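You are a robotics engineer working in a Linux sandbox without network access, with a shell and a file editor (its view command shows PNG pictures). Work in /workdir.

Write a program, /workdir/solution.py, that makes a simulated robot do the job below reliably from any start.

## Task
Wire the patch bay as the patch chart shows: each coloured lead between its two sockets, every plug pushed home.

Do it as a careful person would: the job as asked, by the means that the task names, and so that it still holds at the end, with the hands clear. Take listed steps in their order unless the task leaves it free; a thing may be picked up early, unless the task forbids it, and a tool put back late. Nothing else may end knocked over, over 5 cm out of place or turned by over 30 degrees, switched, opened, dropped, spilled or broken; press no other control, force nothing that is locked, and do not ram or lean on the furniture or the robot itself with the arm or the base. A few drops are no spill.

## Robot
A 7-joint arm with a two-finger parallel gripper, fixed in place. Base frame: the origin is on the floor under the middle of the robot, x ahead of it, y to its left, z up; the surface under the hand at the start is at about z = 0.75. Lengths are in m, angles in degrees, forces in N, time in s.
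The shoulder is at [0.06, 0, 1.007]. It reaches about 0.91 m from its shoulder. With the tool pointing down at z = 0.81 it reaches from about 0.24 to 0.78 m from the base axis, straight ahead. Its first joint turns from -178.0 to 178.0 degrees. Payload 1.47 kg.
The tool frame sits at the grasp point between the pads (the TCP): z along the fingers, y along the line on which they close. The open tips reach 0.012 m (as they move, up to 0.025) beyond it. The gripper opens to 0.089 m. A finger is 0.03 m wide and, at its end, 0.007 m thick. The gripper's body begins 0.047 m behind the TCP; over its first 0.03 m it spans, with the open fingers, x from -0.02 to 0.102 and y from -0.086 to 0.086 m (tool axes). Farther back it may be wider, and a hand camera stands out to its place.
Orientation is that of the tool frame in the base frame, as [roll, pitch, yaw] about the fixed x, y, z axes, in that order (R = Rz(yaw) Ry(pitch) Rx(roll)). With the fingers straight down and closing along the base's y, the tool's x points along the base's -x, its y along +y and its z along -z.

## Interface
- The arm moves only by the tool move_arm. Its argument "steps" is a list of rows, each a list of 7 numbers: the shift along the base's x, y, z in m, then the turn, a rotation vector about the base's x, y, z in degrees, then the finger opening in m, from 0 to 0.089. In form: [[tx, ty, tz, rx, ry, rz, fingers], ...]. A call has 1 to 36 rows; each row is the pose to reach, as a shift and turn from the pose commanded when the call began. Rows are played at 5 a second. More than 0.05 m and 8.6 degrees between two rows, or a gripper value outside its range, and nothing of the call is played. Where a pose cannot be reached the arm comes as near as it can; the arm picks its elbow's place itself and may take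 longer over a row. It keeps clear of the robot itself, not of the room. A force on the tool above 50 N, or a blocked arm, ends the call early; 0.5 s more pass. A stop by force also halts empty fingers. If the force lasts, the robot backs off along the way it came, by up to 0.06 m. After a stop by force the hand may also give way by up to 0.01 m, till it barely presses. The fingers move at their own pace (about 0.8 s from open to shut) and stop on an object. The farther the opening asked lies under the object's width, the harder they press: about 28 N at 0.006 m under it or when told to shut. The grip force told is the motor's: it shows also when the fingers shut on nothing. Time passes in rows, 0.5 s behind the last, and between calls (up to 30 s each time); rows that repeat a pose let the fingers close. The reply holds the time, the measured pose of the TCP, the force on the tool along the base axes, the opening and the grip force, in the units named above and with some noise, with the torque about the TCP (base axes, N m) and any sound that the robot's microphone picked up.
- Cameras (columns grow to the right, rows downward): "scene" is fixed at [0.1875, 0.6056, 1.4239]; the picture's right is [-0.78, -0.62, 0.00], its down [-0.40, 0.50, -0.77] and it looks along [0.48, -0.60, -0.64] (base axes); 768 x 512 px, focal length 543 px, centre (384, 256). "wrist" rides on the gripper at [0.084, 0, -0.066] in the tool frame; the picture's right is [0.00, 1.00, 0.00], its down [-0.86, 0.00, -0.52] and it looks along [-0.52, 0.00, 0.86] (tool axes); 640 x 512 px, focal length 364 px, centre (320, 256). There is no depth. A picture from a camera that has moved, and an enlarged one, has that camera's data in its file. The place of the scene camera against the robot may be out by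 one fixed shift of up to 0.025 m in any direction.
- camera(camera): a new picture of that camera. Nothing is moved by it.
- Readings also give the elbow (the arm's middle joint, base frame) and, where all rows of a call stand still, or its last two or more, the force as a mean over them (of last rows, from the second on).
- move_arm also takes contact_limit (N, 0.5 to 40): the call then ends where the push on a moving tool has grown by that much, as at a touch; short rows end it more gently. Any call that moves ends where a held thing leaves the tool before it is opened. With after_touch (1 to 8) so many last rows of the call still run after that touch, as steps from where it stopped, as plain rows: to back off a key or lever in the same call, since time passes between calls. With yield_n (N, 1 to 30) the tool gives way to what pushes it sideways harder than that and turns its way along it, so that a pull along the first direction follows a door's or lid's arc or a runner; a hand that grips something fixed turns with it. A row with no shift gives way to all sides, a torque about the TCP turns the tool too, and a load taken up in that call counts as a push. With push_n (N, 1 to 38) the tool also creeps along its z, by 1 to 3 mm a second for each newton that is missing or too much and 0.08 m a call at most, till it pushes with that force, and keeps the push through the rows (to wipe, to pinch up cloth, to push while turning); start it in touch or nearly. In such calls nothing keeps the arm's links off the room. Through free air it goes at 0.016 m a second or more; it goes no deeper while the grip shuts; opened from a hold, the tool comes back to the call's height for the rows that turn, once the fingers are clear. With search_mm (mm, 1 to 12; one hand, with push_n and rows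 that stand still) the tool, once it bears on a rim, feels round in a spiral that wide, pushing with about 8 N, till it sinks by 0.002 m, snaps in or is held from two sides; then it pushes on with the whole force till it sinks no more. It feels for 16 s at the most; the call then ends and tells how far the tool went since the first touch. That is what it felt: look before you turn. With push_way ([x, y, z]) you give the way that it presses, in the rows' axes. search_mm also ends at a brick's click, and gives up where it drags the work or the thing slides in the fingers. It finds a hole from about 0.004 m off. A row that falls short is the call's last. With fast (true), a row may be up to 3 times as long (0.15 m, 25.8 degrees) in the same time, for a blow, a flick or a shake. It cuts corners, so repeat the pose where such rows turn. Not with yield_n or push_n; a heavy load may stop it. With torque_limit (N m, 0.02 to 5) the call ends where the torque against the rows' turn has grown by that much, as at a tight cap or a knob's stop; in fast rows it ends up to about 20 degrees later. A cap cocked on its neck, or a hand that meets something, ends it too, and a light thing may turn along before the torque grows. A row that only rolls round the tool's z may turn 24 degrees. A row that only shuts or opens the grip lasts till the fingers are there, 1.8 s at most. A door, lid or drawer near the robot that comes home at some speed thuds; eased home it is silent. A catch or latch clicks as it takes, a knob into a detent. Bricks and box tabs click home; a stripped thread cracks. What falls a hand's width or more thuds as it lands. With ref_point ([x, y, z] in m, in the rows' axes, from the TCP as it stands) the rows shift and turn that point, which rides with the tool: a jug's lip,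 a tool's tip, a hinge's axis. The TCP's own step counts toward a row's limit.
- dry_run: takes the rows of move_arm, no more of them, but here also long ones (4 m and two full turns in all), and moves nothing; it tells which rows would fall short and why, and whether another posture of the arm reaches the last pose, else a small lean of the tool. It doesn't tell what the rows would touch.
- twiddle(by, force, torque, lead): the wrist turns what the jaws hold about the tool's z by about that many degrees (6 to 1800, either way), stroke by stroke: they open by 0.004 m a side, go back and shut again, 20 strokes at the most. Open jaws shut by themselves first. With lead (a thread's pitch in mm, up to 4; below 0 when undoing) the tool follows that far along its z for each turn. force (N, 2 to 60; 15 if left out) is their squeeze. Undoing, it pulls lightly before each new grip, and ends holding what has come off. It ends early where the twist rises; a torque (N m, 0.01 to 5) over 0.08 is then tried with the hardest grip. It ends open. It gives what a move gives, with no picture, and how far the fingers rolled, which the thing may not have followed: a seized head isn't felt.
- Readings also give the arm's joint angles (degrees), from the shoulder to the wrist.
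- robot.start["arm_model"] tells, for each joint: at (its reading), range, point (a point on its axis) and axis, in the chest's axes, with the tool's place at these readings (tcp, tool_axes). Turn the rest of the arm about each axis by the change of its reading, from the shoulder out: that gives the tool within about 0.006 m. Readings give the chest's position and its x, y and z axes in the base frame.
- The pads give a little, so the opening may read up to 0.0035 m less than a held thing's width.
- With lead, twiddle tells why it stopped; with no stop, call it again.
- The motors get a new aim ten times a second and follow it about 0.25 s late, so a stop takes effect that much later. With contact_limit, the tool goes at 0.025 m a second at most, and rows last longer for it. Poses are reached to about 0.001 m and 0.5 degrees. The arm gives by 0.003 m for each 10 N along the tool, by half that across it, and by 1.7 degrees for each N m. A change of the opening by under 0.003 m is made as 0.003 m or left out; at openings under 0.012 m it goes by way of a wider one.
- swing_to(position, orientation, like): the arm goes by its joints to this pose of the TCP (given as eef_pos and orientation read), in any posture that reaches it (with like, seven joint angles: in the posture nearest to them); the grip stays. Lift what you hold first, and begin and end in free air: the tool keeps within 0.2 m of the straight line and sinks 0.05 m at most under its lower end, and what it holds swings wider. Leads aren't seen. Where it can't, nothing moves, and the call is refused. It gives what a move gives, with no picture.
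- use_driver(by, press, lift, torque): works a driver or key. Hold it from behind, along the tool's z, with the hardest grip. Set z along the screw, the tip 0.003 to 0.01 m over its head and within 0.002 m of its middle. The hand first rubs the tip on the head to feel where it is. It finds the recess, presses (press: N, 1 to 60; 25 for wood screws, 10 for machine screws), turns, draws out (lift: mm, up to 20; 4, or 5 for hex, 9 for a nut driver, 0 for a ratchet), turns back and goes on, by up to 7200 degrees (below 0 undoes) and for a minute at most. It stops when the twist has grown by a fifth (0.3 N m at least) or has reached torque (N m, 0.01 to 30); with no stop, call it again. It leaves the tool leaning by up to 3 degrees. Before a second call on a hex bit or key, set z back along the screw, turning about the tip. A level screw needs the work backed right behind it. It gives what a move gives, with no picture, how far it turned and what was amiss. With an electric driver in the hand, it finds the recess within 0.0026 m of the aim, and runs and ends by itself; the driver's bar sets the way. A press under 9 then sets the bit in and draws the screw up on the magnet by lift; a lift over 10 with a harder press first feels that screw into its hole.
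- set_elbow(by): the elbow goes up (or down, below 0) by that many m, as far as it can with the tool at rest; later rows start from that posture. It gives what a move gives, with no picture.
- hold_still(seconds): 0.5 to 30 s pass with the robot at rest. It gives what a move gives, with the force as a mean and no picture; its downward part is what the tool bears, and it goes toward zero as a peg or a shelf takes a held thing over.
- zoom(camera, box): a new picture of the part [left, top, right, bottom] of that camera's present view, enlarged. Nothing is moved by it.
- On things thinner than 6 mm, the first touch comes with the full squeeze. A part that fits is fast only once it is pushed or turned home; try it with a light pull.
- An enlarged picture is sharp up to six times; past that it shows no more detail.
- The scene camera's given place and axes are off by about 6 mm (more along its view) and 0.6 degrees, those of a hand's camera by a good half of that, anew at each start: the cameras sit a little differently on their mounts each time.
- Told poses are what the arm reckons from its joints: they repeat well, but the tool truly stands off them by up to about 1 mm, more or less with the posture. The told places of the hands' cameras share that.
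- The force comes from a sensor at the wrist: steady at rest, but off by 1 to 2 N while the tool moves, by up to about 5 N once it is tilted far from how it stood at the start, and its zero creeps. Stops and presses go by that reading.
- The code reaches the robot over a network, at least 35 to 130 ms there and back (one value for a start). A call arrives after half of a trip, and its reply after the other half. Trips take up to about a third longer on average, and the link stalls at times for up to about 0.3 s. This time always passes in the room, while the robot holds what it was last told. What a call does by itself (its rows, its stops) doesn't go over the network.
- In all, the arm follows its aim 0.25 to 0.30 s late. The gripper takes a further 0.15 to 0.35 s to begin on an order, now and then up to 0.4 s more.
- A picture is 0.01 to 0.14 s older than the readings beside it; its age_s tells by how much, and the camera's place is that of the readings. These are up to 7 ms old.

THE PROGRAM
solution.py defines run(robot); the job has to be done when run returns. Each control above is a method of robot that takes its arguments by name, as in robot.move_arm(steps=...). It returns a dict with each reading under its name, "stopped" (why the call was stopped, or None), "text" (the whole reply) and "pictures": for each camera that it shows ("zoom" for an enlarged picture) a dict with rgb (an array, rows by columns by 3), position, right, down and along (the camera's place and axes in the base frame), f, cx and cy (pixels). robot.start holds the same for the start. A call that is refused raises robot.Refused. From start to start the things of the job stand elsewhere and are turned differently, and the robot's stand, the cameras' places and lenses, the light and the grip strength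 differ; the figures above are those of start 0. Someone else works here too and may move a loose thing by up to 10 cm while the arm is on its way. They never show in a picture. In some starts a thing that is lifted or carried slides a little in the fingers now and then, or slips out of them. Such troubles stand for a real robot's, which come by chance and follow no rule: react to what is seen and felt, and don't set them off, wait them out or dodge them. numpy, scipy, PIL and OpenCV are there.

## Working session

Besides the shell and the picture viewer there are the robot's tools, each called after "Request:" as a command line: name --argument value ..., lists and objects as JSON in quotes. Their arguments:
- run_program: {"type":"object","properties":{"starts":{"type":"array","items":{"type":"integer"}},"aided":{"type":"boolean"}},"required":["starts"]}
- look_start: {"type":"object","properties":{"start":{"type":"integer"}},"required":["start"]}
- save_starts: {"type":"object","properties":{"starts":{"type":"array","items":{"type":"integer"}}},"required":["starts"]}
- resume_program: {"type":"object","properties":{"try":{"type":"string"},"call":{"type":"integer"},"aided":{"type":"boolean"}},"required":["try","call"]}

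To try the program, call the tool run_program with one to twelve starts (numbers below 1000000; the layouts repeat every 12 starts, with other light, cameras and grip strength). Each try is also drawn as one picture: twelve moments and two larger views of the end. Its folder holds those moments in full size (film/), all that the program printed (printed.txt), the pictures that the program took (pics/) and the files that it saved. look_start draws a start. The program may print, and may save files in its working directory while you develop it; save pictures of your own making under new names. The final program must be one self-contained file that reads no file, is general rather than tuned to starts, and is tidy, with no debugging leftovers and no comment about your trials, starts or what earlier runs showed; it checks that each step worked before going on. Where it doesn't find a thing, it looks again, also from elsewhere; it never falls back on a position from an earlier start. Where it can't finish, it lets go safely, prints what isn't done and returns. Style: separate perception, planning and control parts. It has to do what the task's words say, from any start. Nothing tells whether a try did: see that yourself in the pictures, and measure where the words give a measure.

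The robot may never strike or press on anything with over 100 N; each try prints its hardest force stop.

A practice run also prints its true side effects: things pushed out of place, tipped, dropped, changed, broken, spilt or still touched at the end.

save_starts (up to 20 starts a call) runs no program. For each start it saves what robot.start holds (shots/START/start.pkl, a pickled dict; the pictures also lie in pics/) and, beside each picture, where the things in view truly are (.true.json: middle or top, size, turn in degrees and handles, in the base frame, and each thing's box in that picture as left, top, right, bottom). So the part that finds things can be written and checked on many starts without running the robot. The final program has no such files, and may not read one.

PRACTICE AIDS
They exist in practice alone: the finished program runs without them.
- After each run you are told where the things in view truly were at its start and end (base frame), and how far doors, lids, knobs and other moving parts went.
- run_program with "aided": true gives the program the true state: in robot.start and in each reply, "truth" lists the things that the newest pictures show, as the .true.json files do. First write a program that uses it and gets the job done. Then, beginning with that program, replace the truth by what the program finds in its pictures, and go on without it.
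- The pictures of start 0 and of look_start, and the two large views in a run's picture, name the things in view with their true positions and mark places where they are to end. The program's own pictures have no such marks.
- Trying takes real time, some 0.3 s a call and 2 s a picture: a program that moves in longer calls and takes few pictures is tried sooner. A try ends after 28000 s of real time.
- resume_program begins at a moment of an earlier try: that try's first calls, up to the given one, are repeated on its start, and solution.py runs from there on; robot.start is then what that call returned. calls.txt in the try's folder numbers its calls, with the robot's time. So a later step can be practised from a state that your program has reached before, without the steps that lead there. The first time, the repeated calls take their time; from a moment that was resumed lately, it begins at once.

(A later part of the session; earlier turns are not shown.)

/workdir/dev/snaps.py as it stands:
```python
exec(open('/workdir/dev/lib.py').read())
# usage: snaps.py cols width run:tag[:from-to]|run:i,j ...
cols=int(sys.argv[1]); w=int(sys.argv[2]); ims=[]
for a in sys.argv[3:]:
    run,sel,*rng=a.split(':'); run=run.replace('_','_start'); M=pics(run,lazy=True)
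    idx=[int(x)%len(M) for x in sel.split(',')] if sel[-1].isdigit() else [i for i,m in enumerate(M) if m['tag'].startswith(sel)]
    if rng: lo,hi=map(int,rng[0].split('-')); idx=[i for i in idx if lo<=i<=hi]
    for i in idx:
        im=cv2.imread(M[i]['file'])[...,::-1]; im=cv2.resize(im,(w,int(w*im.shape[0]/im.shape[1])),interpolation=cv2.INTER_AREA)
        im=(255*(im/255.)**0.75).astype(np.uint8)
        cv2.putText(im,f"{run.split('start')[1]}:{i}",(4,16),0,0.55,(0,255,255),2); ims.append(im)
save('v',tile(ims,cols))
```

Request:
resume_program --try "020_start48" --call 86

```text
start 48: the program ran to its end; ended at 277 s after 35 calls; force stops 0; side effects: pb blue lead a is still touched; pb blue lead is still touched; picture: runs/021_start48/film.png
truly, at the start (base frame, m): green patch lead middle [0.607, 0.322, 0.753]; green plug middle [0.488, 0.347, 0.757], turned -91.0 degrees; green plug middle [0.487, 0.301, 0.757], turned -91.0 degrees; white patch lead middle [0.589, 0.223, 0.753]; white plug middle [0.468, 0.245, 0.757], turned -89.0 degrees; white plug middle [0.469, 0.199, 0.757], turned -89.0 degrees; red patch lead middle [0.81, 0.153, 0.753]; red plug middle [0.695, 0.193, 0.757], turned -98.0 degrees; red plug middle [0.688, 0.148, 0.757], turned -98.0 degrees; blue patch lead middle [0.669, -0.28, 0.753]; blue plug middle [0.549, -0.256, 0.757], turned -90.0 degrees; blue plug middle [0.549, -0.302, 0.757], turned -90.0 degrees; yellow patch lead middle [0.711, -0.361, 0.754]; yellow plug middle [0.592, -0.334, 0.757], turned -92.0 degrees; yellow plug middle [0.591, -0.38, 0.757], turned -92.0 degrees; purple patch lead middle [0.589, -0.38, 0.753]
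truly, at the end (base frame, m): green patch lead middle [0.607, 0.322, 0.753]; green plug middle [0.488, 0.347, 0.757], turned -91.0 degrees; green plug middle [0.487, 0.301, 0.757], turned -91.0 degrees; white patch lead middle [0.589, 0.223, 0.753]; white plug middle [0.468, 0.245, 0.757], turned -89.0 degrees; white plug middle [0.469, 0.199, 0.757], turned -89.0 degrees; red patch lead middle [0.81, 0.153, 0.753]; red plug middle [0.695, 0.193, 0.757], turned -98.0 degrees; red plug middle [0.688, 0.148, 0.757], turned -98.0 degrees; blue patch lead middle [0.594, -0.114, 0.859]; blue plug middle [0.584, -0.101, 0.859], turned -162.0 degrees; blue plug middle [0.646, -0.147, 0.813], turned 157.0 degrees; yellow patch lead middle [0.711, -0.361, 0.754]; yellow plug middle [0.592, -0.334, 0.757], turned -92.0 degrees; yellow plug middle [0.591, -0.38, 0.757], turned -92.0 degrees; purple patch lead middle [0.589, -0.38, 0.753]
cut short
1 home 0 setbacks
```

```bash
cd /workdir; grep " F " runs/021_start48/trace.txt | tr '\n' ' '; ls runs/021_start48/pics | head -3; python3 dev/snaps.py 3 512 021_48:"snap w"
```

```text
#5 F [0.1 0.  0.2] #6 F [-0.3  0.3 -1.6] #7 F [-0.2  0.3 -1.8] #8 F [-0.2  0.2 -1.7] #9 F [-0.1  0.1 -1.7] #10 F [-0.1  0.4 -2. ] #11 F [ 0.2 -0.2 -1.5] #12 F [-0.2 -0.1 -1.9] #13 F [ 0.3  0.  -1.6] 116_wrist.json
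116_wrist.png
120_wrist.json
```

View /workdir/tmp/v.png

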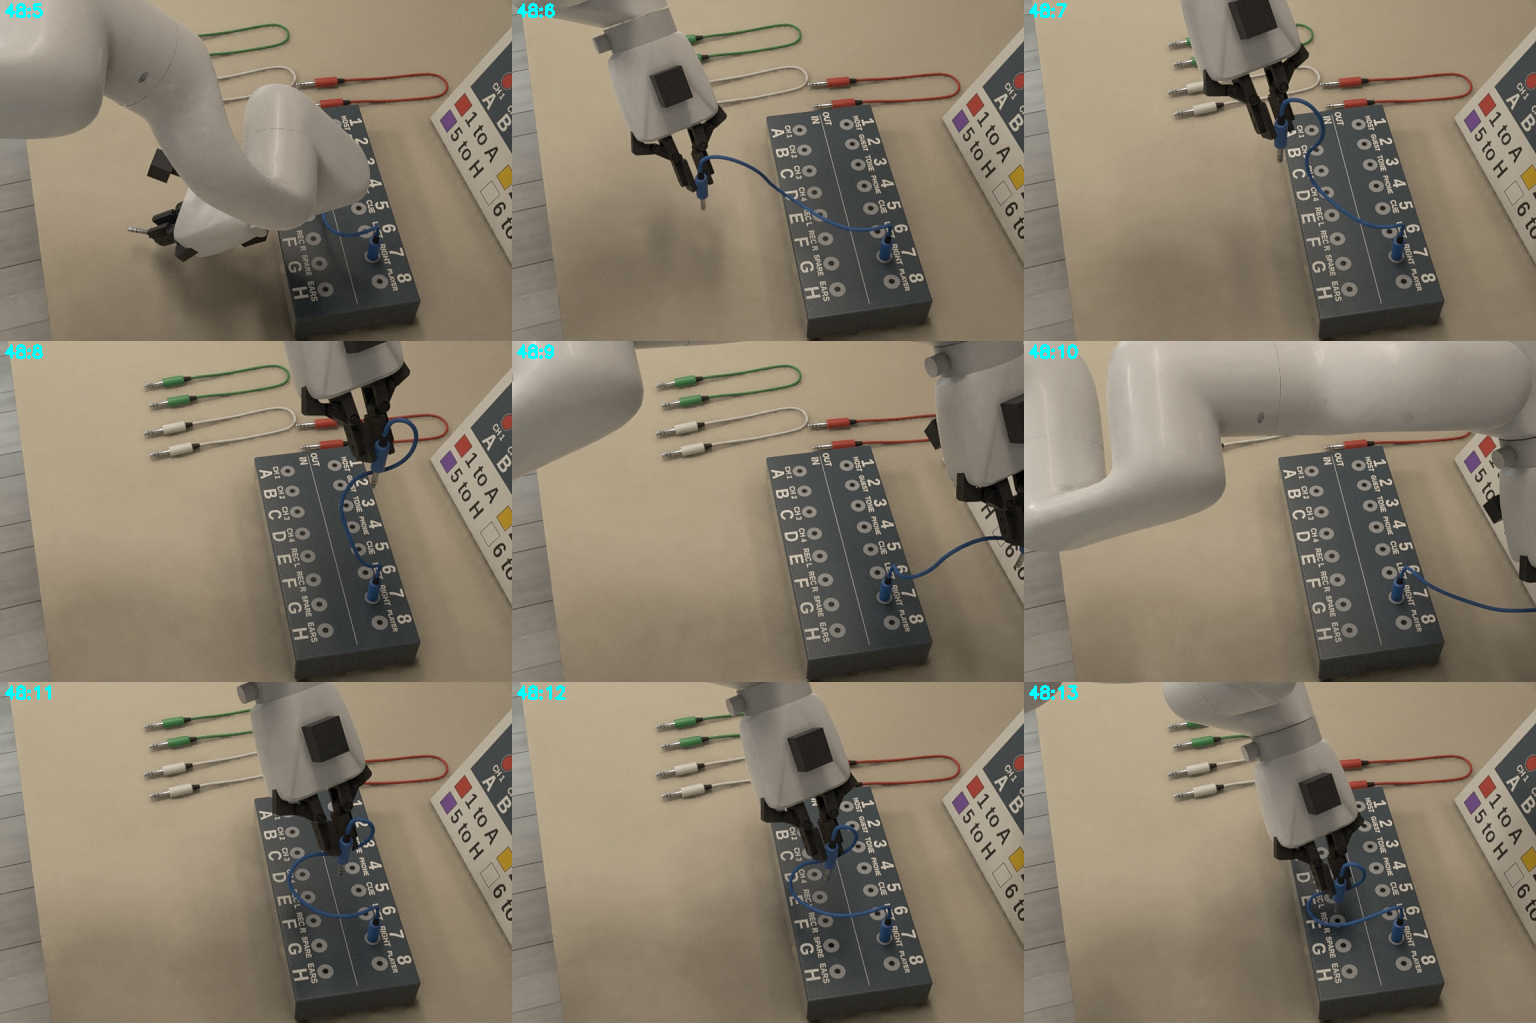

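```bash
cd /workdir && ls && wc -l src/* && cat src/a_geometry* src/e_room*
```

```text
__pycache__
dev
old
pics
runs
shots
solution.py
src
start0
tmp
  179 src/a_geometry.py
  129 src/b_bay.py
   70 src/c_chart.py
  265 src/d_plugs.py
  144 src/e_room.py
  295 src/f_plans.py
  123 src/g_arm.py
  448 src/h_job.py
 1653 total
"""Wires a patch bay as its chart shows."""
import itertools
from contextlib import suppress
from dataclasses import dataclass, field
from functools import cache, cached_property

import cv2
import numpy as np
from scipy import ndimage
from scipy.optimize import least_squares
from scipy.spatial import cKDTree
from scipy.spatial.transform import Rotation

# ---------------------------------------------------------------------------
# Geometry
# ---------------------------------------------------------------------------

UP = np.array([0.0, 0.0, 1.0])
TABLE_Z = 0.75


def unit(v):
    v = np.asarray(v, float)
    return v / (np.linalg.norm(v, axis=-1, keepdims=True) + 1e-12)


def norm(v):
    return np.linalg.norm(v, axis=-1)


def turn(axis, degrees):
    return Rotation.from_rotvec(np.asarray(axis, float) * degrees, degrees=True).as_matrix()


def heading(degrees):
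    return np.array([np.cos(np.radians(degrees)), np.sin(np.radians(degrees)), 0.0])


def azimuth(v):
    return float(np.degrees(np.arctan2(v[1], v[0])))


def wrap(degrees):
    return (degrees + 180.0) % 360.0 - 180.0


def angle_between(a, b):
    return float(np.degrees(np.arccos(np.clip(unit(a) @ unit(b), -1, 1))))


def cheapest(options, limit=np.inf):
    """The choice of the (cost, choice) pair that costs least; None if all cost more than the limit."""
    cost, choice = min(options, key=lambda option: option[0], default=(np.inf, None))
    return choice if cost <= limit else None


@dataclass
class Frame:
    origin: np.ndarray
    axes: np.ndarray

    @property
    def yaw(self):
        return azimuth(self.axes[:, 0])

    def to_base(self, local):
        return self.origin + np.asarray(local) @ self.axes.T

    def to_local(self, points):
        return (points - self.origin) @ self.axes


class Picture:
    """A picture with its pinhole camera; `mount` corrects the camera's told place and axes."""

    def __init__(self, data, mount=None):
        self.rgb = np.ascontiguousarray(data["rgb"], np.uint8)
        self.f = data["f"]
        self.centre = np.array([data["cx"], data["cy"]]) - 0.5
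        self.told_origin = np.array(data["position"], float)
        axes = np.column_stack([data["right"], data["down"], data["along"]])
        self.told_axes = Rotation.from_matrix(axes).as_matrix()
        self.remount(np.zeros(6) if mount is None else mount)

    def remount(self, mount):
        self.origin = self.told_origin + self.told_axes @ mount[:3]
        self.axes = self.told_axes @ Rotation.from_rotvec(mount[3:]).as_matrix()

    def depth(self, points):
        return (points - self.origin) @ self.axes[:, 2]

    def project(self, points):
        local = (points - self.origin) @ self.axes
        return self.centre + self.f * local[..., :2] / np.maximum(local[..., 2:], 1e-4)

    def rays(self, pixels):
        flat = (np.asarray(pixels, float) - self.centre) / self.f
        return flat @ self.axes[:, :2].T + self.axes[:, 2]

    def on_level(self, pixels, z):
        rays = self.rays(pixels)
        return self.origin + rays * ((z - self.origin[2]) / np.minimum(rays[..., 2:], -1e-3))

    def contains(self, pixels, margin=0):
        size = np.array(self.rgb.shape[1::-1]) - 1
        return np.all((pixels >= margin) & (pixels <= size - margin), axis=-1)

    def sample(self, points, image=None):
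        """Values of the picture (or of a map laid over it) where the points appear."""
        return sample(self.rgb if image is None else image, self.project(points))


def sample(image, pixels):
    """Bilinear look-up of an image at an array of pixel positions."""
    flat = np.clip(pixels, -1e4, 1e4).astype(np.float32).reshape(-1, 2)
    count = len(flat)
    grid = np.pad(flat, ((0, -count % 256), (0, 0))).reshape(-1, 256, 2)
    values = cv2.remap(image, grid, None, cv2.INTER_LINEAR, borderMode=cv2.BORDER_REPLICATE)
    return values.reshape((-1,) + image.shape[2:])[:count].reshape(pixels.shape[:-1] + image.shape[2:])


@dataclass
class Pose:
    """A pose of the tool. Yaw is the azimuth of its camera side, counted on through full turns;
    at zero pitch the fingers point down, and with more pitch they point towards the camera side."""
    position: np.ndarray
    yaw: float
    pitch: float = 0.0
    roll: float = 0.0

    @property
    def angles(self):
        return np.array([self.yaw, self.pitch, self.roll], float)

    @cached_property
    def axes(self):
        return Rotation.from_euler("ZYX", [self.yaw, -self.pitch, self.roll + 180], degrees=True).as_matrix()

    @staticmethod
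    def placing(local, point, *angles):
        """The pose with these angles that brings a point of the tool frame to a point of the room."""
        return Pose(point - Pose(point, *angles).axes @ local, *angles)

    @staticmethod
    def read(reading, near_yaw):
        roll, pitch, yaw = reading["orientation"]
        return Pose(np.array(reading["eef_pos"]), near_yaw + wrap(yaw - near_yaw), -pitch, wrap(roll - 180))

    def to_base(self, local):
        return self.position + np.asarray(local) @ self.axes.T

    def to_local(self, points):
        return (points - self.position) @ self.axes

    def shifted(self, shift):
        return Pose(self.position + shift, *self.angles)

    def backed(self, distance):
        return self.shifted(-distance * self.axes[:, 2])

    def raised_to(self, z):
        return self.shifted(max(z - self.position[2], 0) * UP)

    def towards(self, other, share):
        angles = self.angles + share * (other.angles - self.angles)
        return Pose(self.position + share * (other.position - self.position), *angles)


def densify(poses, step, degrees=8.0):
    """The way through the poses, without the first, in steps of limited length and turn."""
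    way = []
    for start, end in zip(poses, poses[1:]):
        change = np.abs(end.angles - start.angles)
        spin = np.hypot(change[0] + change[2], change[1])
        count = int(max(norm(end.position - start.position) / step, spin / degrees)) + 1
        way += [start.towards(end, (k + 1) / count) for k in range(count)]
    return way


# ---------------------------------------------------------------------------
# Planning: room for the hand
# ---------------------------------------------------------------------------

SHOULDER = np.array([0.06, 0.0, 1.007])
CAMERA, CAMERA_TILT = np.array([0.084, 0.0, -0.066]), 31.2
WIDE_OPEN, ROUND_PLUG, JUST_OPEN = 0.089, 0.026, 0.021
BAY_HALF = np.array([0.075, 0.159])
CORD_LENGTH = 0.33
HOME = Pose(np.array([0.44, 0.0, 1.08]), 0.0, 20.0)


@cache
def hand_points(opening):
    """Points all over the hand. Each part runs between two rectangles (x from, x to, y from, y to, z), in mm."""
    h = 500 * opening
    parts = [(5, (-16, 16, h, h + 7, 25), (-16, 16, h, h + 7, -17)),
             (6, (-9, 9, h + 13, h + 13, 14), (-9, 9, h + 13, h + 13, -17)),
             (9, (-15, 15, h, h + 18, -18), (-14, 14, h, min(h + 53, 86), -46)),
             (16, (-22, 22, 0, 52, -47), (-38, 38, 0, 50, -155)),
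             (25, (-40, 40, 0, 53, -170), (-40, 40, 0, 40, -190)),
             (40, (-55, 55, 0, 55, -220), (-65, 65, 0, 65, -290)),
             (12, (-56, -32, 0, 20, -83), (-56, -32, 0, 20, -122)),
             (9, (95, 102, 0, 13, -68), (77, 108, 0, 13, -82)),
             (9, (77, 108, 0, 13, -82), (90, 115, 0, 13, -100)),
             (9, (80, 88, 0, 6, -90), (32, 40, 0, 6, -130))]
    points = []
    for spacing, first, last in parts:
        def spaced(low, high):
            return np.linspace(low, high, int(np.ceil(np.max(np.abs(np.subtract(high, low))) / spacing)) + 1)

        for x0, x1, y0, y1, z in spaced(first, last):
            points += itertools.product(spaced(x0, x1), spaced(y0, y1), [z])
    return np.vstack([points, np.multiply(points, [1, -1, 1])]) / 1000


def box_distance(local, low, high):
    beyond = np.maximum(np.subtract(low, local), np.subtract(local, high))
    return norm(np.maximum(beyond, 0)) + np.minimum(beyond.max(-1), 0)


def overreach(pose):
    """By how much the pose lies outside the arm's comfortable range."""
    offset = pose.to_local(SHOULDER) + [0, 0, 0.247]
    wrist = np.hypot(np.hypot(*offset[:2]) - 0.076, offset[2])
    return max(wrist - 0.635, 0.19 - wrist, 0.0)


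@dataclass
class Room:
    """What is known about the table: the bay, the chart, each lead's loose plugs, the lead in each socket,
    and how high those plugs stand that are in a socket but not home."""
    bay: Bay = None
    chart: Frame = None
    loose: dict = field(default_factory=dict)
    filled: dict = field(default_factory=dict)
    standing: dict = field(default_factory=dict)

    @property
    def home(self):
        return set(self.filled) - set(self.standing)

    @property
    def free(self):
        return [socket for socket in range(len(SOCKETS)) if socket not in self.filled]

    def empty(self, patch):
        return [socket for socket in patch.sockets if socket not in self.filled]

    def note_moved(self, patch, old, new):
        self.loose[patch] = [plug for plug in self.loose[patch] + [new] if plug is not old and plug is not None]

    def note_standing(self, socket, patch, height):
        self.filled[socket], self.standing[socket] = patch, height

    def note_unplugged(self, socket):
        self.filled.pop(socket, None)
        self.standing.pop(socket, None)

    def floor(self, point):
        """The height of what a thing at this point lies on."""
        local = self.bay.to_local(point)
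        return self.bay.origin[2] if np.all(np.abs(local[:2]) < BAY_HALF + 0.015) and local[2] > 0 else TABLE_Z

    def distances(self, points, top=0.0):
        """From each point to the chart or to the bay, taken as reaching up to `top` over its face."""
        boxes = [(self.bay, [*-BAY_HALF, -0.2], [*BAY_HALF, top]), (self.chart, [-0.008, -0.225, 0], [0.2, 0.225, 0.315])]
        return np.min([np.ones(len(points))] + [box_distance(frame.to_local(points), *box) for frame, *box in boxes if frame], 0)

    def cords(self):
        """Points about where the cords of inserted plugs rise and arch."""
        points, share = [], np.linspace(0, 1, 25)[:, None]
        for patch in dict.fromkeys(self.filled.values()):
            ends = self.bay.sockets[[socket for socket in patch.sockets if socket in self.filled]] + 0.046 * UP
            rise = 0.4 * (CORD_LENGTH - 0.9 * norm(ends[-1] - ends[0])) if len(ends) == 2 else 0.04
            points += list(ends[0] + (ends[-1] - ends[0]) * np.sin(share * np.pi / 2) ** 2 + rise * np.sin(share * np.pi) * UP)
        return points

    def judge(self, apart_from=None):
        """A judge of poses in the room as it is now, leaving out the plug at the given point."""
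        plugs = [plug for plugs in self.loose.values() for plug in plugs]
        plugs += [Plug(self.bay.sockets[socket], -UP) for socket in self.filled]
        plugs = [plug for plug in plugs if apart_from is None or norm(plug.middle - apart_from) > 0.013]
        on_bay = apart_from is not None and 0 < apart_from[2] - self.bay.origin[2] < 0.015
        return Judge(self, [plug.at(np.arange(-0.042, 0.027, 0.006)) for plug in plugs], -0.005 if on_bay else 0.0)


class Judge:
    """Rates poses of the hand: 0 is free, about 1 grazes something, more collides."""

    def __init__(self, room, plug_points, bay_top):
        self.room, self.bay_top = room, bay_top
        self.plugs, self.cords = (cKDTree(np.reshape(points, (-1, 3))) for points in (plug_points, room.cords()))

    def cost(self, pose, opening=ROUND_PLUG, margin=0.01, held=None):
        local = hand_points(opening)
        points = pose.to_base(local if held is None else np.vstack([local, held.at(np.linspace(-0.03, 0.034, 9))]))
        plug_gap = self.plugs.query(points, distance_upper_bound=0.05)[0].min() - BARREL_RADIUS
        cord_gap = self.cords.query(points, distance_upper_bound=0.05)[0].min()
        gaps = np.array([self.room.distances(points, self.bay_top).min(), plug_gap])
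        sunk = max(TABLE_Z - 0.001 - points[:, 2].min(), 0)
        return (np.maximum(1 - gaps / margin, 0) ** 2).sum() + 0.4 * ramp(cord_gap, 0.03, 0) + 300 * (sunk + overreach(pose))

    def way_cost(self, poses, **options):
        return max(self.cost(pose, **options) for pose in densify(poses, 0.025, 12))

    def route(self, start, goal, **options):
        """Waypoints through free air from one pose to another."""
        def inward(pose):
            return pose.shifted([min(0.42 - pose.position[0], 0), 0, 0])

        ways = [[goal], [start.raised_to(goal.position[2]), goal.raised_to(start.position[2]), goal]]
        for z in (0.88, 0.96, 1.03, 1.1):
            first, last = start.raised_to(z), goal.raised_to(z)
            ways += [[first, last, goal], [inward(first), inward(last), goal], [first, inward(first), inward(last), last, goal]]
        unavoidable = max(self.cost(pose, margin=0.025, **options) for pose in (start, goal))
        costs = []
        for way in ways:
            costs.append(self.way_cost([start, *way], margin=0.025, **options))
            if costs[-1] <= unavoidable + 0.1:
                return way
        return ways[int(np.argmin(costs))]
```

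```bash
cd /workdir && cat src/f_plans*
```

```text
# ---------------------------------------------------------------------------
# Planning: views, grasps and ways
# ---------------------------------------------------------------------------

PAD_CORNERS = np.array([[-0.015, 0, 0.025], [0.015, 0, 0.025]])
LANE, HANG_HEIGHT = -0.19, 0.43
SWEEP = [np.array([x, y, LYING_Z]) for x, y in [(0.45, 0), (0.45, -0.36), (0.68, -0.36), (0.68, 0), (0.68, 0.36), (0.45, 0.36)]]


def within_wrist_range(yaw, position):
    """The same yaw, counted so that the last joint can reach it."""
    return azimuth(position) + 10 + wrap(yaw - azimuth(position) - 10)


def viewing(point, distance, yaw, pitch, above_centre=0.0):
    """The pose in which the hand camera has the point that many degrees above the middle of its picture."""
    angle = np.radians(CAMERA_TILT - above_centre)
    return Pose.placing(CAMERA + distance * np.array([-np.sin(angle), 0, np.cos(angle)]), point, yaw, pitch)


def plan_overview(room, point, now):
    """A pose near the present one from which the point shows from well above."""
    judge, options = room.judge(), []
    for yaw, pitch in itertools.product(range(-135, 136, 45), (-5, 10, 25, 40)):
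        pose = viewing(point, 0.38, yaw, pitch, 12)
        ray = pose.to_base(CAMERA) - point
        hidden = room.distances(point + np.linspace(0.05, 0.5, 8)[:, None] * ray).min() < 0.01
        turning = abs(yaw - now.yaw) + abs(yaw - azimuth(point)) * 1.1
        options.append((judge.cost(pose, WIDE_OPEN, 0.04) + hidden + angle_between(ray, UP) / 60 + turning / 400, pose))
    return cheapest(options)


def resting(room, pose):
    """The pose, raised if need be so that the pads stay off the table and the bay."""
    corners = pose.to_base(PAD_CORNERS)
    return pose.shifted(max(room.floor(corners.mean(0)) + 0.0007 - corners[:, 2].min(), 0) * UP)


def grasp_pose(room, plug, yaw, pitch, along):
    """The pose in which the ends of the pads take the plug `along` its axis, as deep as what it lies on allows."""
    way = plug.way @ Pose(plug.front, yaw, pitch).axes
    under = np.cross(way, [0, 1, 0]) * np.sign(way[0])
    corner = PAD_CORNERS[(PAD_CORNERS @ under).argmax()]
    for depth in np.arange(0.009, 0.004, -0.0005):
        line = corner - depth * under + np.linspace(-0.04, 0.04, 161)[:, None] * way
        covered = line[np.all(np.abs(line[:, ::2]) <= PAD_CORNERS[1, ::2], axis=1)]
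        pose = Pose.placing(covered.mean(0), plug.at(along), yaw, pitch)
        if pose.to_base(PAD_CORNERS)[:, 2].min() > room.floor(plug.middle) + 0.0005:
            break
    return pose


def grasp_cost(judge, pose):
    return max(judge.cost(pose.backed(distance), margin=0.006) for distance in (0, 0.015, 0.04, 0.08))


def plan_inserting_grasp(room, plug, tethered):
    """A grasp from behind with the camera over the tip, so that the plug can be turned tip down and aimed."""
    judge, options = room.judge(plug.middle), []
    yaw = azimuth(plug.way) % 360 - (0 if tethered else 360)
    for slant in range(35, 61 if tethered else 46, 5):
        pose = grasp_pose(room, plug, yaw, 90 - slant - plug.droop, -0.022)
        options.append((grasp_cost(judge, pose) + (slant - 35) / 60, pose))
    low, high = (60, 225) if tethered else (-160, -35)
    return cheapest(options, 1.0) if low < yaw - azimuth(plug.front) < high else None


def plan_poising(grasp):
    """A pose high over a grasp in front of the bay, in which the arm can take up a good posture."""
    x, y, _ = grasp.backed(0.09).position
    bearing = azimuth(grasp.position)
    return Pose(np.array([np.clip(x, 0.38, 0.5), y, 1.02]), np.clip(grasp.yaw, bearing - 140, bearing + 140), min(grasp.pitch, 40))


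def plan_lifting_grasp(room, plug, tethered=False, best_pitch=10):
    """A grasp from above, for moving a lead; for a tethered plug, one that cannot wind the cord round the hand."""
    judge, options = room.judge(plug.middle), []
    for side, pitch, along in itertools.product((180, 0) if tethered else (180, 0, 360), range(-30, 51, 10), (-0.017, -0.007, -0.027)):
        yaw = azimuth(plug.way) % 360 - side
        if abs(yaw - azimuth(plug.front)) < 195:
            pose = grasp_pose(room, plug, yaw, pitch, along)
            awkward = abs(yaw - azimuth(plug.front)) / 400 + abs(pitch - best_pitch) / 200 + 15 * abs(along + 0.017)
            options.append((grasp_cost(judge, pose) + awkward, pose))
    return cheapest(options, 4.0)


def easiest_first(room, plugs):
    """Those of the plugs that can be lifted, the one with most room round it first."""
    grasps = [(plug, plan_lifting_grasp(room, plug)) for plug in plugs]
    costs = [(room.judge(plug.middle).cost(grasp, margin=0.03), plug) for plug, grasp in grasps if grasp]
    return [plug for _, plug in sorted(costs, key=lambda option: option[0])]


def work_order(patches):
    """From the far end of the numbered row towards socket 1, so that the hand can always lean over empty sockets."""
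    return sorted(patches, key=lambda patch: -(patch.sockets[0] % 8))


def lying(x, y, facing):
    return Plug(np.array([x, y, LYING_Z]) + heading(facing) * BARREL_LENGTH / 2, heading(facing))


def lane_place(bay, out, across, facing):
    """A plug lying in front of the bay."""
    x, y, _ = bay.to_base([out, across, 0])
    return lying(max(x, 0.32), y, bay.yaw + facing)


def in_the_way(bay, plug):
    """Whether a plug lies in front of the bay, or its cord under it."""
    out, across, _ = bay.to_local(plug.middle)
    return (-0.33 < out < -BAY_HALF[0] and abs(across) < BAY_HALF[1] + 0.02) or cord_entry(bay, plug) is not None


def least_crowded(room, patch, lines):
    """Of the lines for a lead, as (held plug, trailing plug), one of the first that keeps away from other leads."""
    others = np.array([plug.middle for other, plugs in room.loose.items() if other is not patch for plug in plugs]).reshape(-1, 1, 3)
    options = []
    for k, (held, trailing) in enumerate(lines):
        gaps = norm(others - np.linspace(held.middle, trailing.middle, 13)).min(0, initial=1)
        options.append((ramp(gaps, 0.09, 0) ** 2 @ np.r_[4, [1] * 11, 2] + 0.3 * k / len(lines), (held, trailing)))
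    return cheapest(options)


def plan_lane(room, patch):
    """Where to stretch a lead out in front of the bay, so that its second plug stays on the table when the first is put in."""
    across = max(SOCKETS[patch.sockets[0], 1], -0.18 - room.bay.to_base([LANE, 0, 0])[1])
    shifts = sorted(itertools.product((0, -0.04, -0.08, -0.12), (0, -0.04, -0.08, -0.12), (0, 0.04, -0.04, -0.08)), key=norm)
    return least_crowded(room, patch, [(lane_place(room.bay, LANE + near, across - 0.09 + along, -100 - room.bay.yaw),
                                        lane_place(room.bay, LANE - 0.04 + far, across + 0.27 + along, 90)) for near, far, along in shifts])


def plan_parking(room, patch):
    """Where to put a lead out of the way."""
    return least_crowded(room, patch, [(lying(x + 0.1, side * 0.5, side * 60), lying(x, side * 0.3, -side * 90))
                                       for x in (0.3, 0.36, 0.42) for side in (-1, 1)])


def ready_plug(room, socket, plugs):
    """The plug to put into the socket if the lead lies right for that, else None."""
    if len(plugs) < 2:
        return None
    first, second = sorted(plugs, key=lambda plug: room.bay.to_local(plug.middle)[1])
    out, across, _ = room.bay.to_local(second.middle) - SOCKETS[socket]
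    laid_out = out < -0.15 and 0 < across < -1.8 * out and room.bay.to_local(first.middle)[0] < -0.1
    return first if laid_out and plan_inserting_grasp(room, first, tethered=False) else None


def tethered_places(bay, socket):
    """Places in front of the bay for the loose plug of a lead whose other plug is in the socket."""
    return [lane_place(bay, *(SOCKETS[socket] + distance * heading(facing))[:2], facing - 20)
            for facing, distance in itertools.product((150, 140, 160, 130, 170), (0.26, 0.23))]


def trailing_places(bay, point):
    """Places in front of the bay for a plug that comes from the point with its lead trailing."""
    across = bay.to_local(point)[1]
    side = -1 if point[1] > -0.05 else 1
    return [lane_place(bay, out, across + side * distance, side * 100) for distance in (0.28, 0.22) for out in (LANE, LANE - 0.06)]


def laid_down(room, held, place):
    """The pose that lays a held plug flat at a place."""
    slope = np.degrees(np.arctan(held.way[2] / held.way[0]))
    yaw = within_wrist_range(azimuth(place.way) + (180 if held.way[0] < 0 else 0), place.front)
    return resting(room, Pose.placing(held.middle, place.middle + 0.003 * UP, yaw, np.clip(slope, -35, 55)))


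def plan_putting_down(room, now, held, places):
    """The way that takes a held plug out in front of the bay, and along it to the best of the places."""
    plug = held.outside(now)
    judge = room.judge()
    ends = [laid_down(room, held, place) for place in places]
    end = cheapest([(judge.cost(pose, margin=0.03, held=held) + 0.02 * k, pose) for k, pose in enumerate(ends)])
    out, across, _ = room.bay.to_local(plug.middle)
    corner = lane_place(room.bay, min(out, LANE + 0.03), across, 0).middle
    options = []
    for height in (0.025, 0.05, 0.08, 0.12, 0.16):
        lifted = now.shifted(max(LYING_Z + height - plug.middle[2], 0.015) * UP)
        turned = now.towards(end, min(norm(corner - plug.middle) / 0.6, 0.3))
        way = [lifted, Pose.placing(held.middle, corner + height * UP, *turned.angles), end.shifted(height * UP)]
        options.append((judge.way_cost(way, held=held) + 4 * height, way + [end.shifted(0.012 * UP)]))
    return cheapest(options), end


def hanging(room, held, point, yaw, pitch):
    """The pose within reach, and clear of the bay, in which the held lead hangs free nearest to a point."""
    spots = np.array(list(itertools.product(np.arange(0.3, 0.63, 0.02), np.arange(-0.46, 0.47, 0.02), [TABLE_Z])))
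    spots = spots[room.distances(spots) > 0.07]
    poses = [Pose.placing(held.at(-0.06), spot + HANG_HEIGHT * UP, yaw, pitch) for spot in spots]
    return cheapest([(norm(spot - point) + 30 * overreach(pose), pose) for spot, pose in zip(spots, poses)])


def plan_hoisting(room, grasp, held, other_end):
    """The way that lifts a lead off the table, so that it sweeps nothing along when it is carried."""
    pitch = np.clip(grasp.pitch, 0, 30)
    return [grasp.shifted(0.08 * UP), hanging(room, held, (grasp.position + other_end) / 2, grasp.yaw, pitch)]


def plan_laying(room, now, held, line):
    """The way that carries a hanging lead round the bay, sets its lower plug down and lays it along the line."""
    end = laid_down(room, held, line[0])
    top = hanging(room, held, line[1].middle, end.yaw, min(end.pitch, 20))
    _, across, _ = room.bay.to_local(now.position)
    corner = hanging(room, held, room.bay.to_base([LANE, across, 0]), *now.towards(top, 0.3).angles[:2])
    low = end.shifted(0.012 * UP)
    drop = (top.position - low.position)[2]
    arc = [top.towards(low, share).shifted(drop * ((1 - share ** 1.4) ** (1 / 1.4) - 1 + share) * UP) for share in np.linspace(0, 1, 11)]
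    return [corner] + arc, end


def cord_entry(bay, plug, margin=-0.01):
    """Where the plug's cord meets the bay if it goes straight on; None if it passes by more than the margin."""
    line = plug.at(-np.arange(0.04, 0.17, 0.002))
    gaps = box_distance(bay.to_local(line)[:, :2], -BAY_HALF, BAY_HALF)
    return line[np.maximum(gaps, 0).argmin()] if gaps.min() < margin and line[:, 2].max() < TABLE_Z + 0.04 else None


def plan_drawing_out(grasp, held, entry):
    """The swing that stands a trapped cord up at the bay's edge."""
    middle = grasp.to_base(held.middle)
    axis = unit(np.cross(middle - entry, UP))
    return [Pose.placing(held.middle, entry + 0.98 * turn(axis, angle) @ (middle - entry), grasp.yaw,
                         grasp.pitch + angle * np.sign(held.way[0])) for angle in (15, 30, 45, 60, 72)]


def pulled_on(pose, held, force):
    """The next pose in pulling a cord up. It gives way sideways, so as not to drag the bay, as far as the arm reaches."""
    way = 0.02 * UP + np.clip(0.004 * force, -0.012, 0.012) * [1, 1, 0] * (force[2] < -2.5)
    poses = [Pose.placing(held.middle, pose.to_base(held.middle) + way - back * heading(azimuth(pose.position)), pose.yaw, 0.93 * pose.pitch)
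             for back in (0, 0.01, 0.02, 0.03)]
    return cheapest([(overreach(pose), pose) for pose in poses])


def aimed(held, point, yaw):
    """The pose that has the held plug upright with its tip at the point."""
    return Pose.placing(held.tip, point, yaw, -np.degrees(np.arctan2(held.way[0], held.way[2])))


def usual_lean(bay, socket):
    return bay.yaw + (90 if socket < 8 else 110)


def plan_lean(room, socket, held):
    """The yaw towards which the hand can lean while it inserts the held plug."""
    judge, options = room.judge(), []
    for turned in range(-30, 71, 5):
        pose = aimed(held, room.bay.sockets[socket] - 0.02 * UP, usual_lean(room.bay, socket) + turned)
        options.append((judge.cost(pose, JUST_OPEN) + judge.cost(pose.backed(0.05), JUST_OPEN) + abs(turned) / 100, pose.yaw))
    return cheapest(options)


def carried(bay, grasp, held, yaw, spots):
    return [grasp.shifted(0.03 * UP - 0.01 * heading(grasp.yaw))] + [aimed(held, bay.to_base(spot), yaw) for spot in spots]


def plan_first_carry(room, patch, grasp, held, yaw):
    """The way of a lead's first plug round those already in, to just above its socket."""
    start, goal = room.bay.to_local(grasp.to_base(held.tip)), SOCKETS[patch.sockets[0]]
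    entry = max([goal[1]] + [SOCKETS[other, 1] for other in room.filled if other >= 8]) + 0.06
    spots = [(-0.13, entry, 0.03), (-0.01, entry, 0.03), goal + [0, 0.02, 0.03], goal + 0.014 * UP]
    lifted, *way = carried(room.bay, grasp, held, yaw, spots)
    return [lifted, aimed(held, room.bay.to_base([-0.17, start[1] + 0.05, 0.03]), grasp.yaw + 60), *way]


def plan_second_carry(room, patch, grasp, held, yaw):
    """The way of the second plug: high over the first and beyond it, so that the slack cord falls clear of the free sockets."""
    judge, options = room.judge(), []
    anchor, goal = SOCKETS[list(patch.sockets)]
    outward = unit((room.bay.to_local(grasp.to_base(held.tip)) - anchor) * [1, 1, 0])
    for facing, reach in itertools.product((-40, -50, -60, -70, -80), (0.2, 0.16)):
        arc = [(outward, 0.22, 0.04), (outward, 0.14, 0.15), (outward, 0.02, 0.2), (heading(facing), 0.13, 0.16), (heading(facing), reach, 0.08)]
        spots = [anchor + distance * way + height * UP for way, distance, height in arc]
        way = carried(room.bay, grasp, held, yaw, spots + [goal + 0.03 * heading(facing) + 0.11 * UP, goal + 0.08 * UP, goal + 0.014 * UP])
        options.append((judge.way_cost(way[3:6], margin=0.03, held=held) - facing / 200 - 3 * reach, way))
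    return cheapest(options)


def plan_sweep(room, over, held, way):
    """How far the held plug can be drawn over the bay's face from this pose."""
    judge = room.judge()
    ends = [(reach, over.shifted(reach * way)) for reach in (0.07, 0.05, 0.035, 0.02)]
    return cheapest([(judge.way_cost([over, end], margin=0.005, held=held) - 10 * reach, end) for reach, end in ends])


def plan_pressing_grasp(room, hole, height, yaw):
    """A grasp on a standing plug whose axis runs through the tool's centre, so that pushing does not tilt it."""
    judge, options = room.judge(Plug(hole, -UP).middle), []
    for turned, pitch in itertools.product((0, -15, 15, -30, 30, -60, 60, 90), (-35, -25, -15)):
        home = Pose(hole + 0.035 * UP, yaw + turned, pitch)
        if home.yaw < 200:
            options.append((judge.cost(home, JUST_OPEN, 0.005) + abs(turned) / 100 + abs(pitch + 35) / 60, home.shifted(height * UP)))
    return cheapest(options)
```

```bash
cd /workdir && cat src/g_arm*
```

```text
# ---------------------------------------------------------------------------
# Control: the arm
# ---------------------------------------------------------------------------

MOST_ROWS = 36


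class Setback(Exception):
    """A step did not work out; the job recovers and tries again."""


class OutOfReach(Setback):
    """The arm fell short of a pose."""


class Arm:
    """Turns poses into rows, and keeps track of the pose last commanded."""

    def __init__(self, robot):
        self.robot, self.reading = robot, robot.start
        self.pose = Pose.read(self.reading, azimuth(self.reading["eef_pos"]) - self.reading["joint angles"][6])
        self.opening = WIDE_OPEN
        self.mount = np.zeros(6)

    @property
    def measured(self):
        return Pose.read(self.reading, self.pose.yaw)

    @property
    def force(self):
        return np.array(self.reading.get("mean force") or self.reading["contact_force"])

    @property
    def holding(self):
        return self.opening == 0 and self.reading["grip_width"] > 0.0025

    @property
    def holds_barrel(self):
        return self.opening == 0 and 0.0115 < self.reading["grip_width"] < 0.0162

    def rows(self, way):
        turns = [Rotation.from_matrix(pose.axes @ self.pose.axes.T).as_rotvec(degrees=True) for pose in way]
        return [np.r_[pose.position - self.pose.position, spin, self.opening].tolist() for pose, spin in zip(way, turns)]

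    def play(self, way, **options):
        """One call; gives what cut it short, if anything did."""
        try:
            self.reading = self.robot.move_arm(steps=self.rows(way), **options)
        except self.robot.Refused as refusal:
            raise Setback(f"a move was refused ({refusal})") from refusal
        trouble, fell_short = self.reading["stopped"], "out of reach" in self.reading["text"]
        self.pose = self.measured if trouble or fell_short or "push_n" in options or "yield_n" in options else way[-1]
        if fell_short:
            raise OutOfReach("a pose is out of reach")
        return trouble

    def move(self, *poses, step=0.04, rest=0, **options):
        way = densify([self.pose, *poses], step)
        way += way[-1:] * rest
        was_holding = self.holding
        while way:
            rows = way[:MOST_ROWS]
            trouble = self.play(rows, **options)
            if was_holding and not self.holding:
                raise Setback("the plug slipped out of the fingers")
            if trouble and "left the tool" not in trouble:
                raise Setback(trouble.split(";")[0])
            gaps = [norm(pose.position - self.pose.position) + 0.1 * np.abs(pose.axes - self.pose.axes).max() for pose in rows]
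            way = way[np.argmin(gaps) + 1:] or way[-1:] if trouble else way[MOST_ROWS:]

    def move_until_touch(self, goal, tolerance, limit=5):
        """Go slowly to a pose; a touch may end the move within the tolerance."""
        try:
            self.move(goal, step=0.0025, contact_limit=limit)
        except Setback:
            if norm(self.pose.position - goal.position) > tolerance:
                raise

    def grip(self, opening):
        if opening != self.opening:
            self.opening = opening
            self.play([self.pose] * 3)

    def push_down(self, force, rows, **options):
        """Push with a force; tells whether something snapped in."""
        self.play([self.pose] * rows, push_n=float(np.clip(force, 1, 38)), push_way=[0, 0, -1], **options)
        return any(line.startswith("heard") and "snap" in line for line in self.reading["text"].splitlines())

    def look(self, box=None):
        reply = self.robot.zoom(camera="wrist", box=box) if box else self.robot.camera(camera="wrist")
        return Picture(reply["pictures"]["zoom" if box else "wrist"], self.mount)

    def look_at_scene(self):
        return Picture(self.robot.camera(camera="scene")["pictures"]["scene"])

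    @property
    def contorted(self):
        joints = self.reading["joint angles"]
        return abs(joints[2]) > 45 or abs(joints[4]) > 100

    def swing(self, goal):
        """Go by the joints into the upright posture; tells whether that was possible."""
        bearing = azimuth(goal.position - SHOULDER)
        like = [bearing, -10, 0, 115, 0, 80, float(np.clip(bearing - goal.yaw, -170, 170))]
        try:
            self.reading = self.robot.swing_to(position=goal.position.tolist(), like=like,
                                               orientation=wrap(np.array([goal.roll + 180, -goal.pitch, goal.yaw])).tolist())
        except self.robot.Refused:
            return False
        self.pose = Pose.read(self.reading, goal.yaw)
        return True

    def straighten(self, goal):
        """Go to a pose with the elbow up and the wrist the right way round. The hand swings out, so this needs free air."""
        for way in ([goal], [HOME], [HOME.shifted(0.1 * UP), goal]):
            if self.swing(goal):
                return
            with suppress(self.robot.Refused):
                self.reading = self.robot.set_elbow(by=0.2)
            with suppress(OutOfReach):
                self.move(*way)
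```

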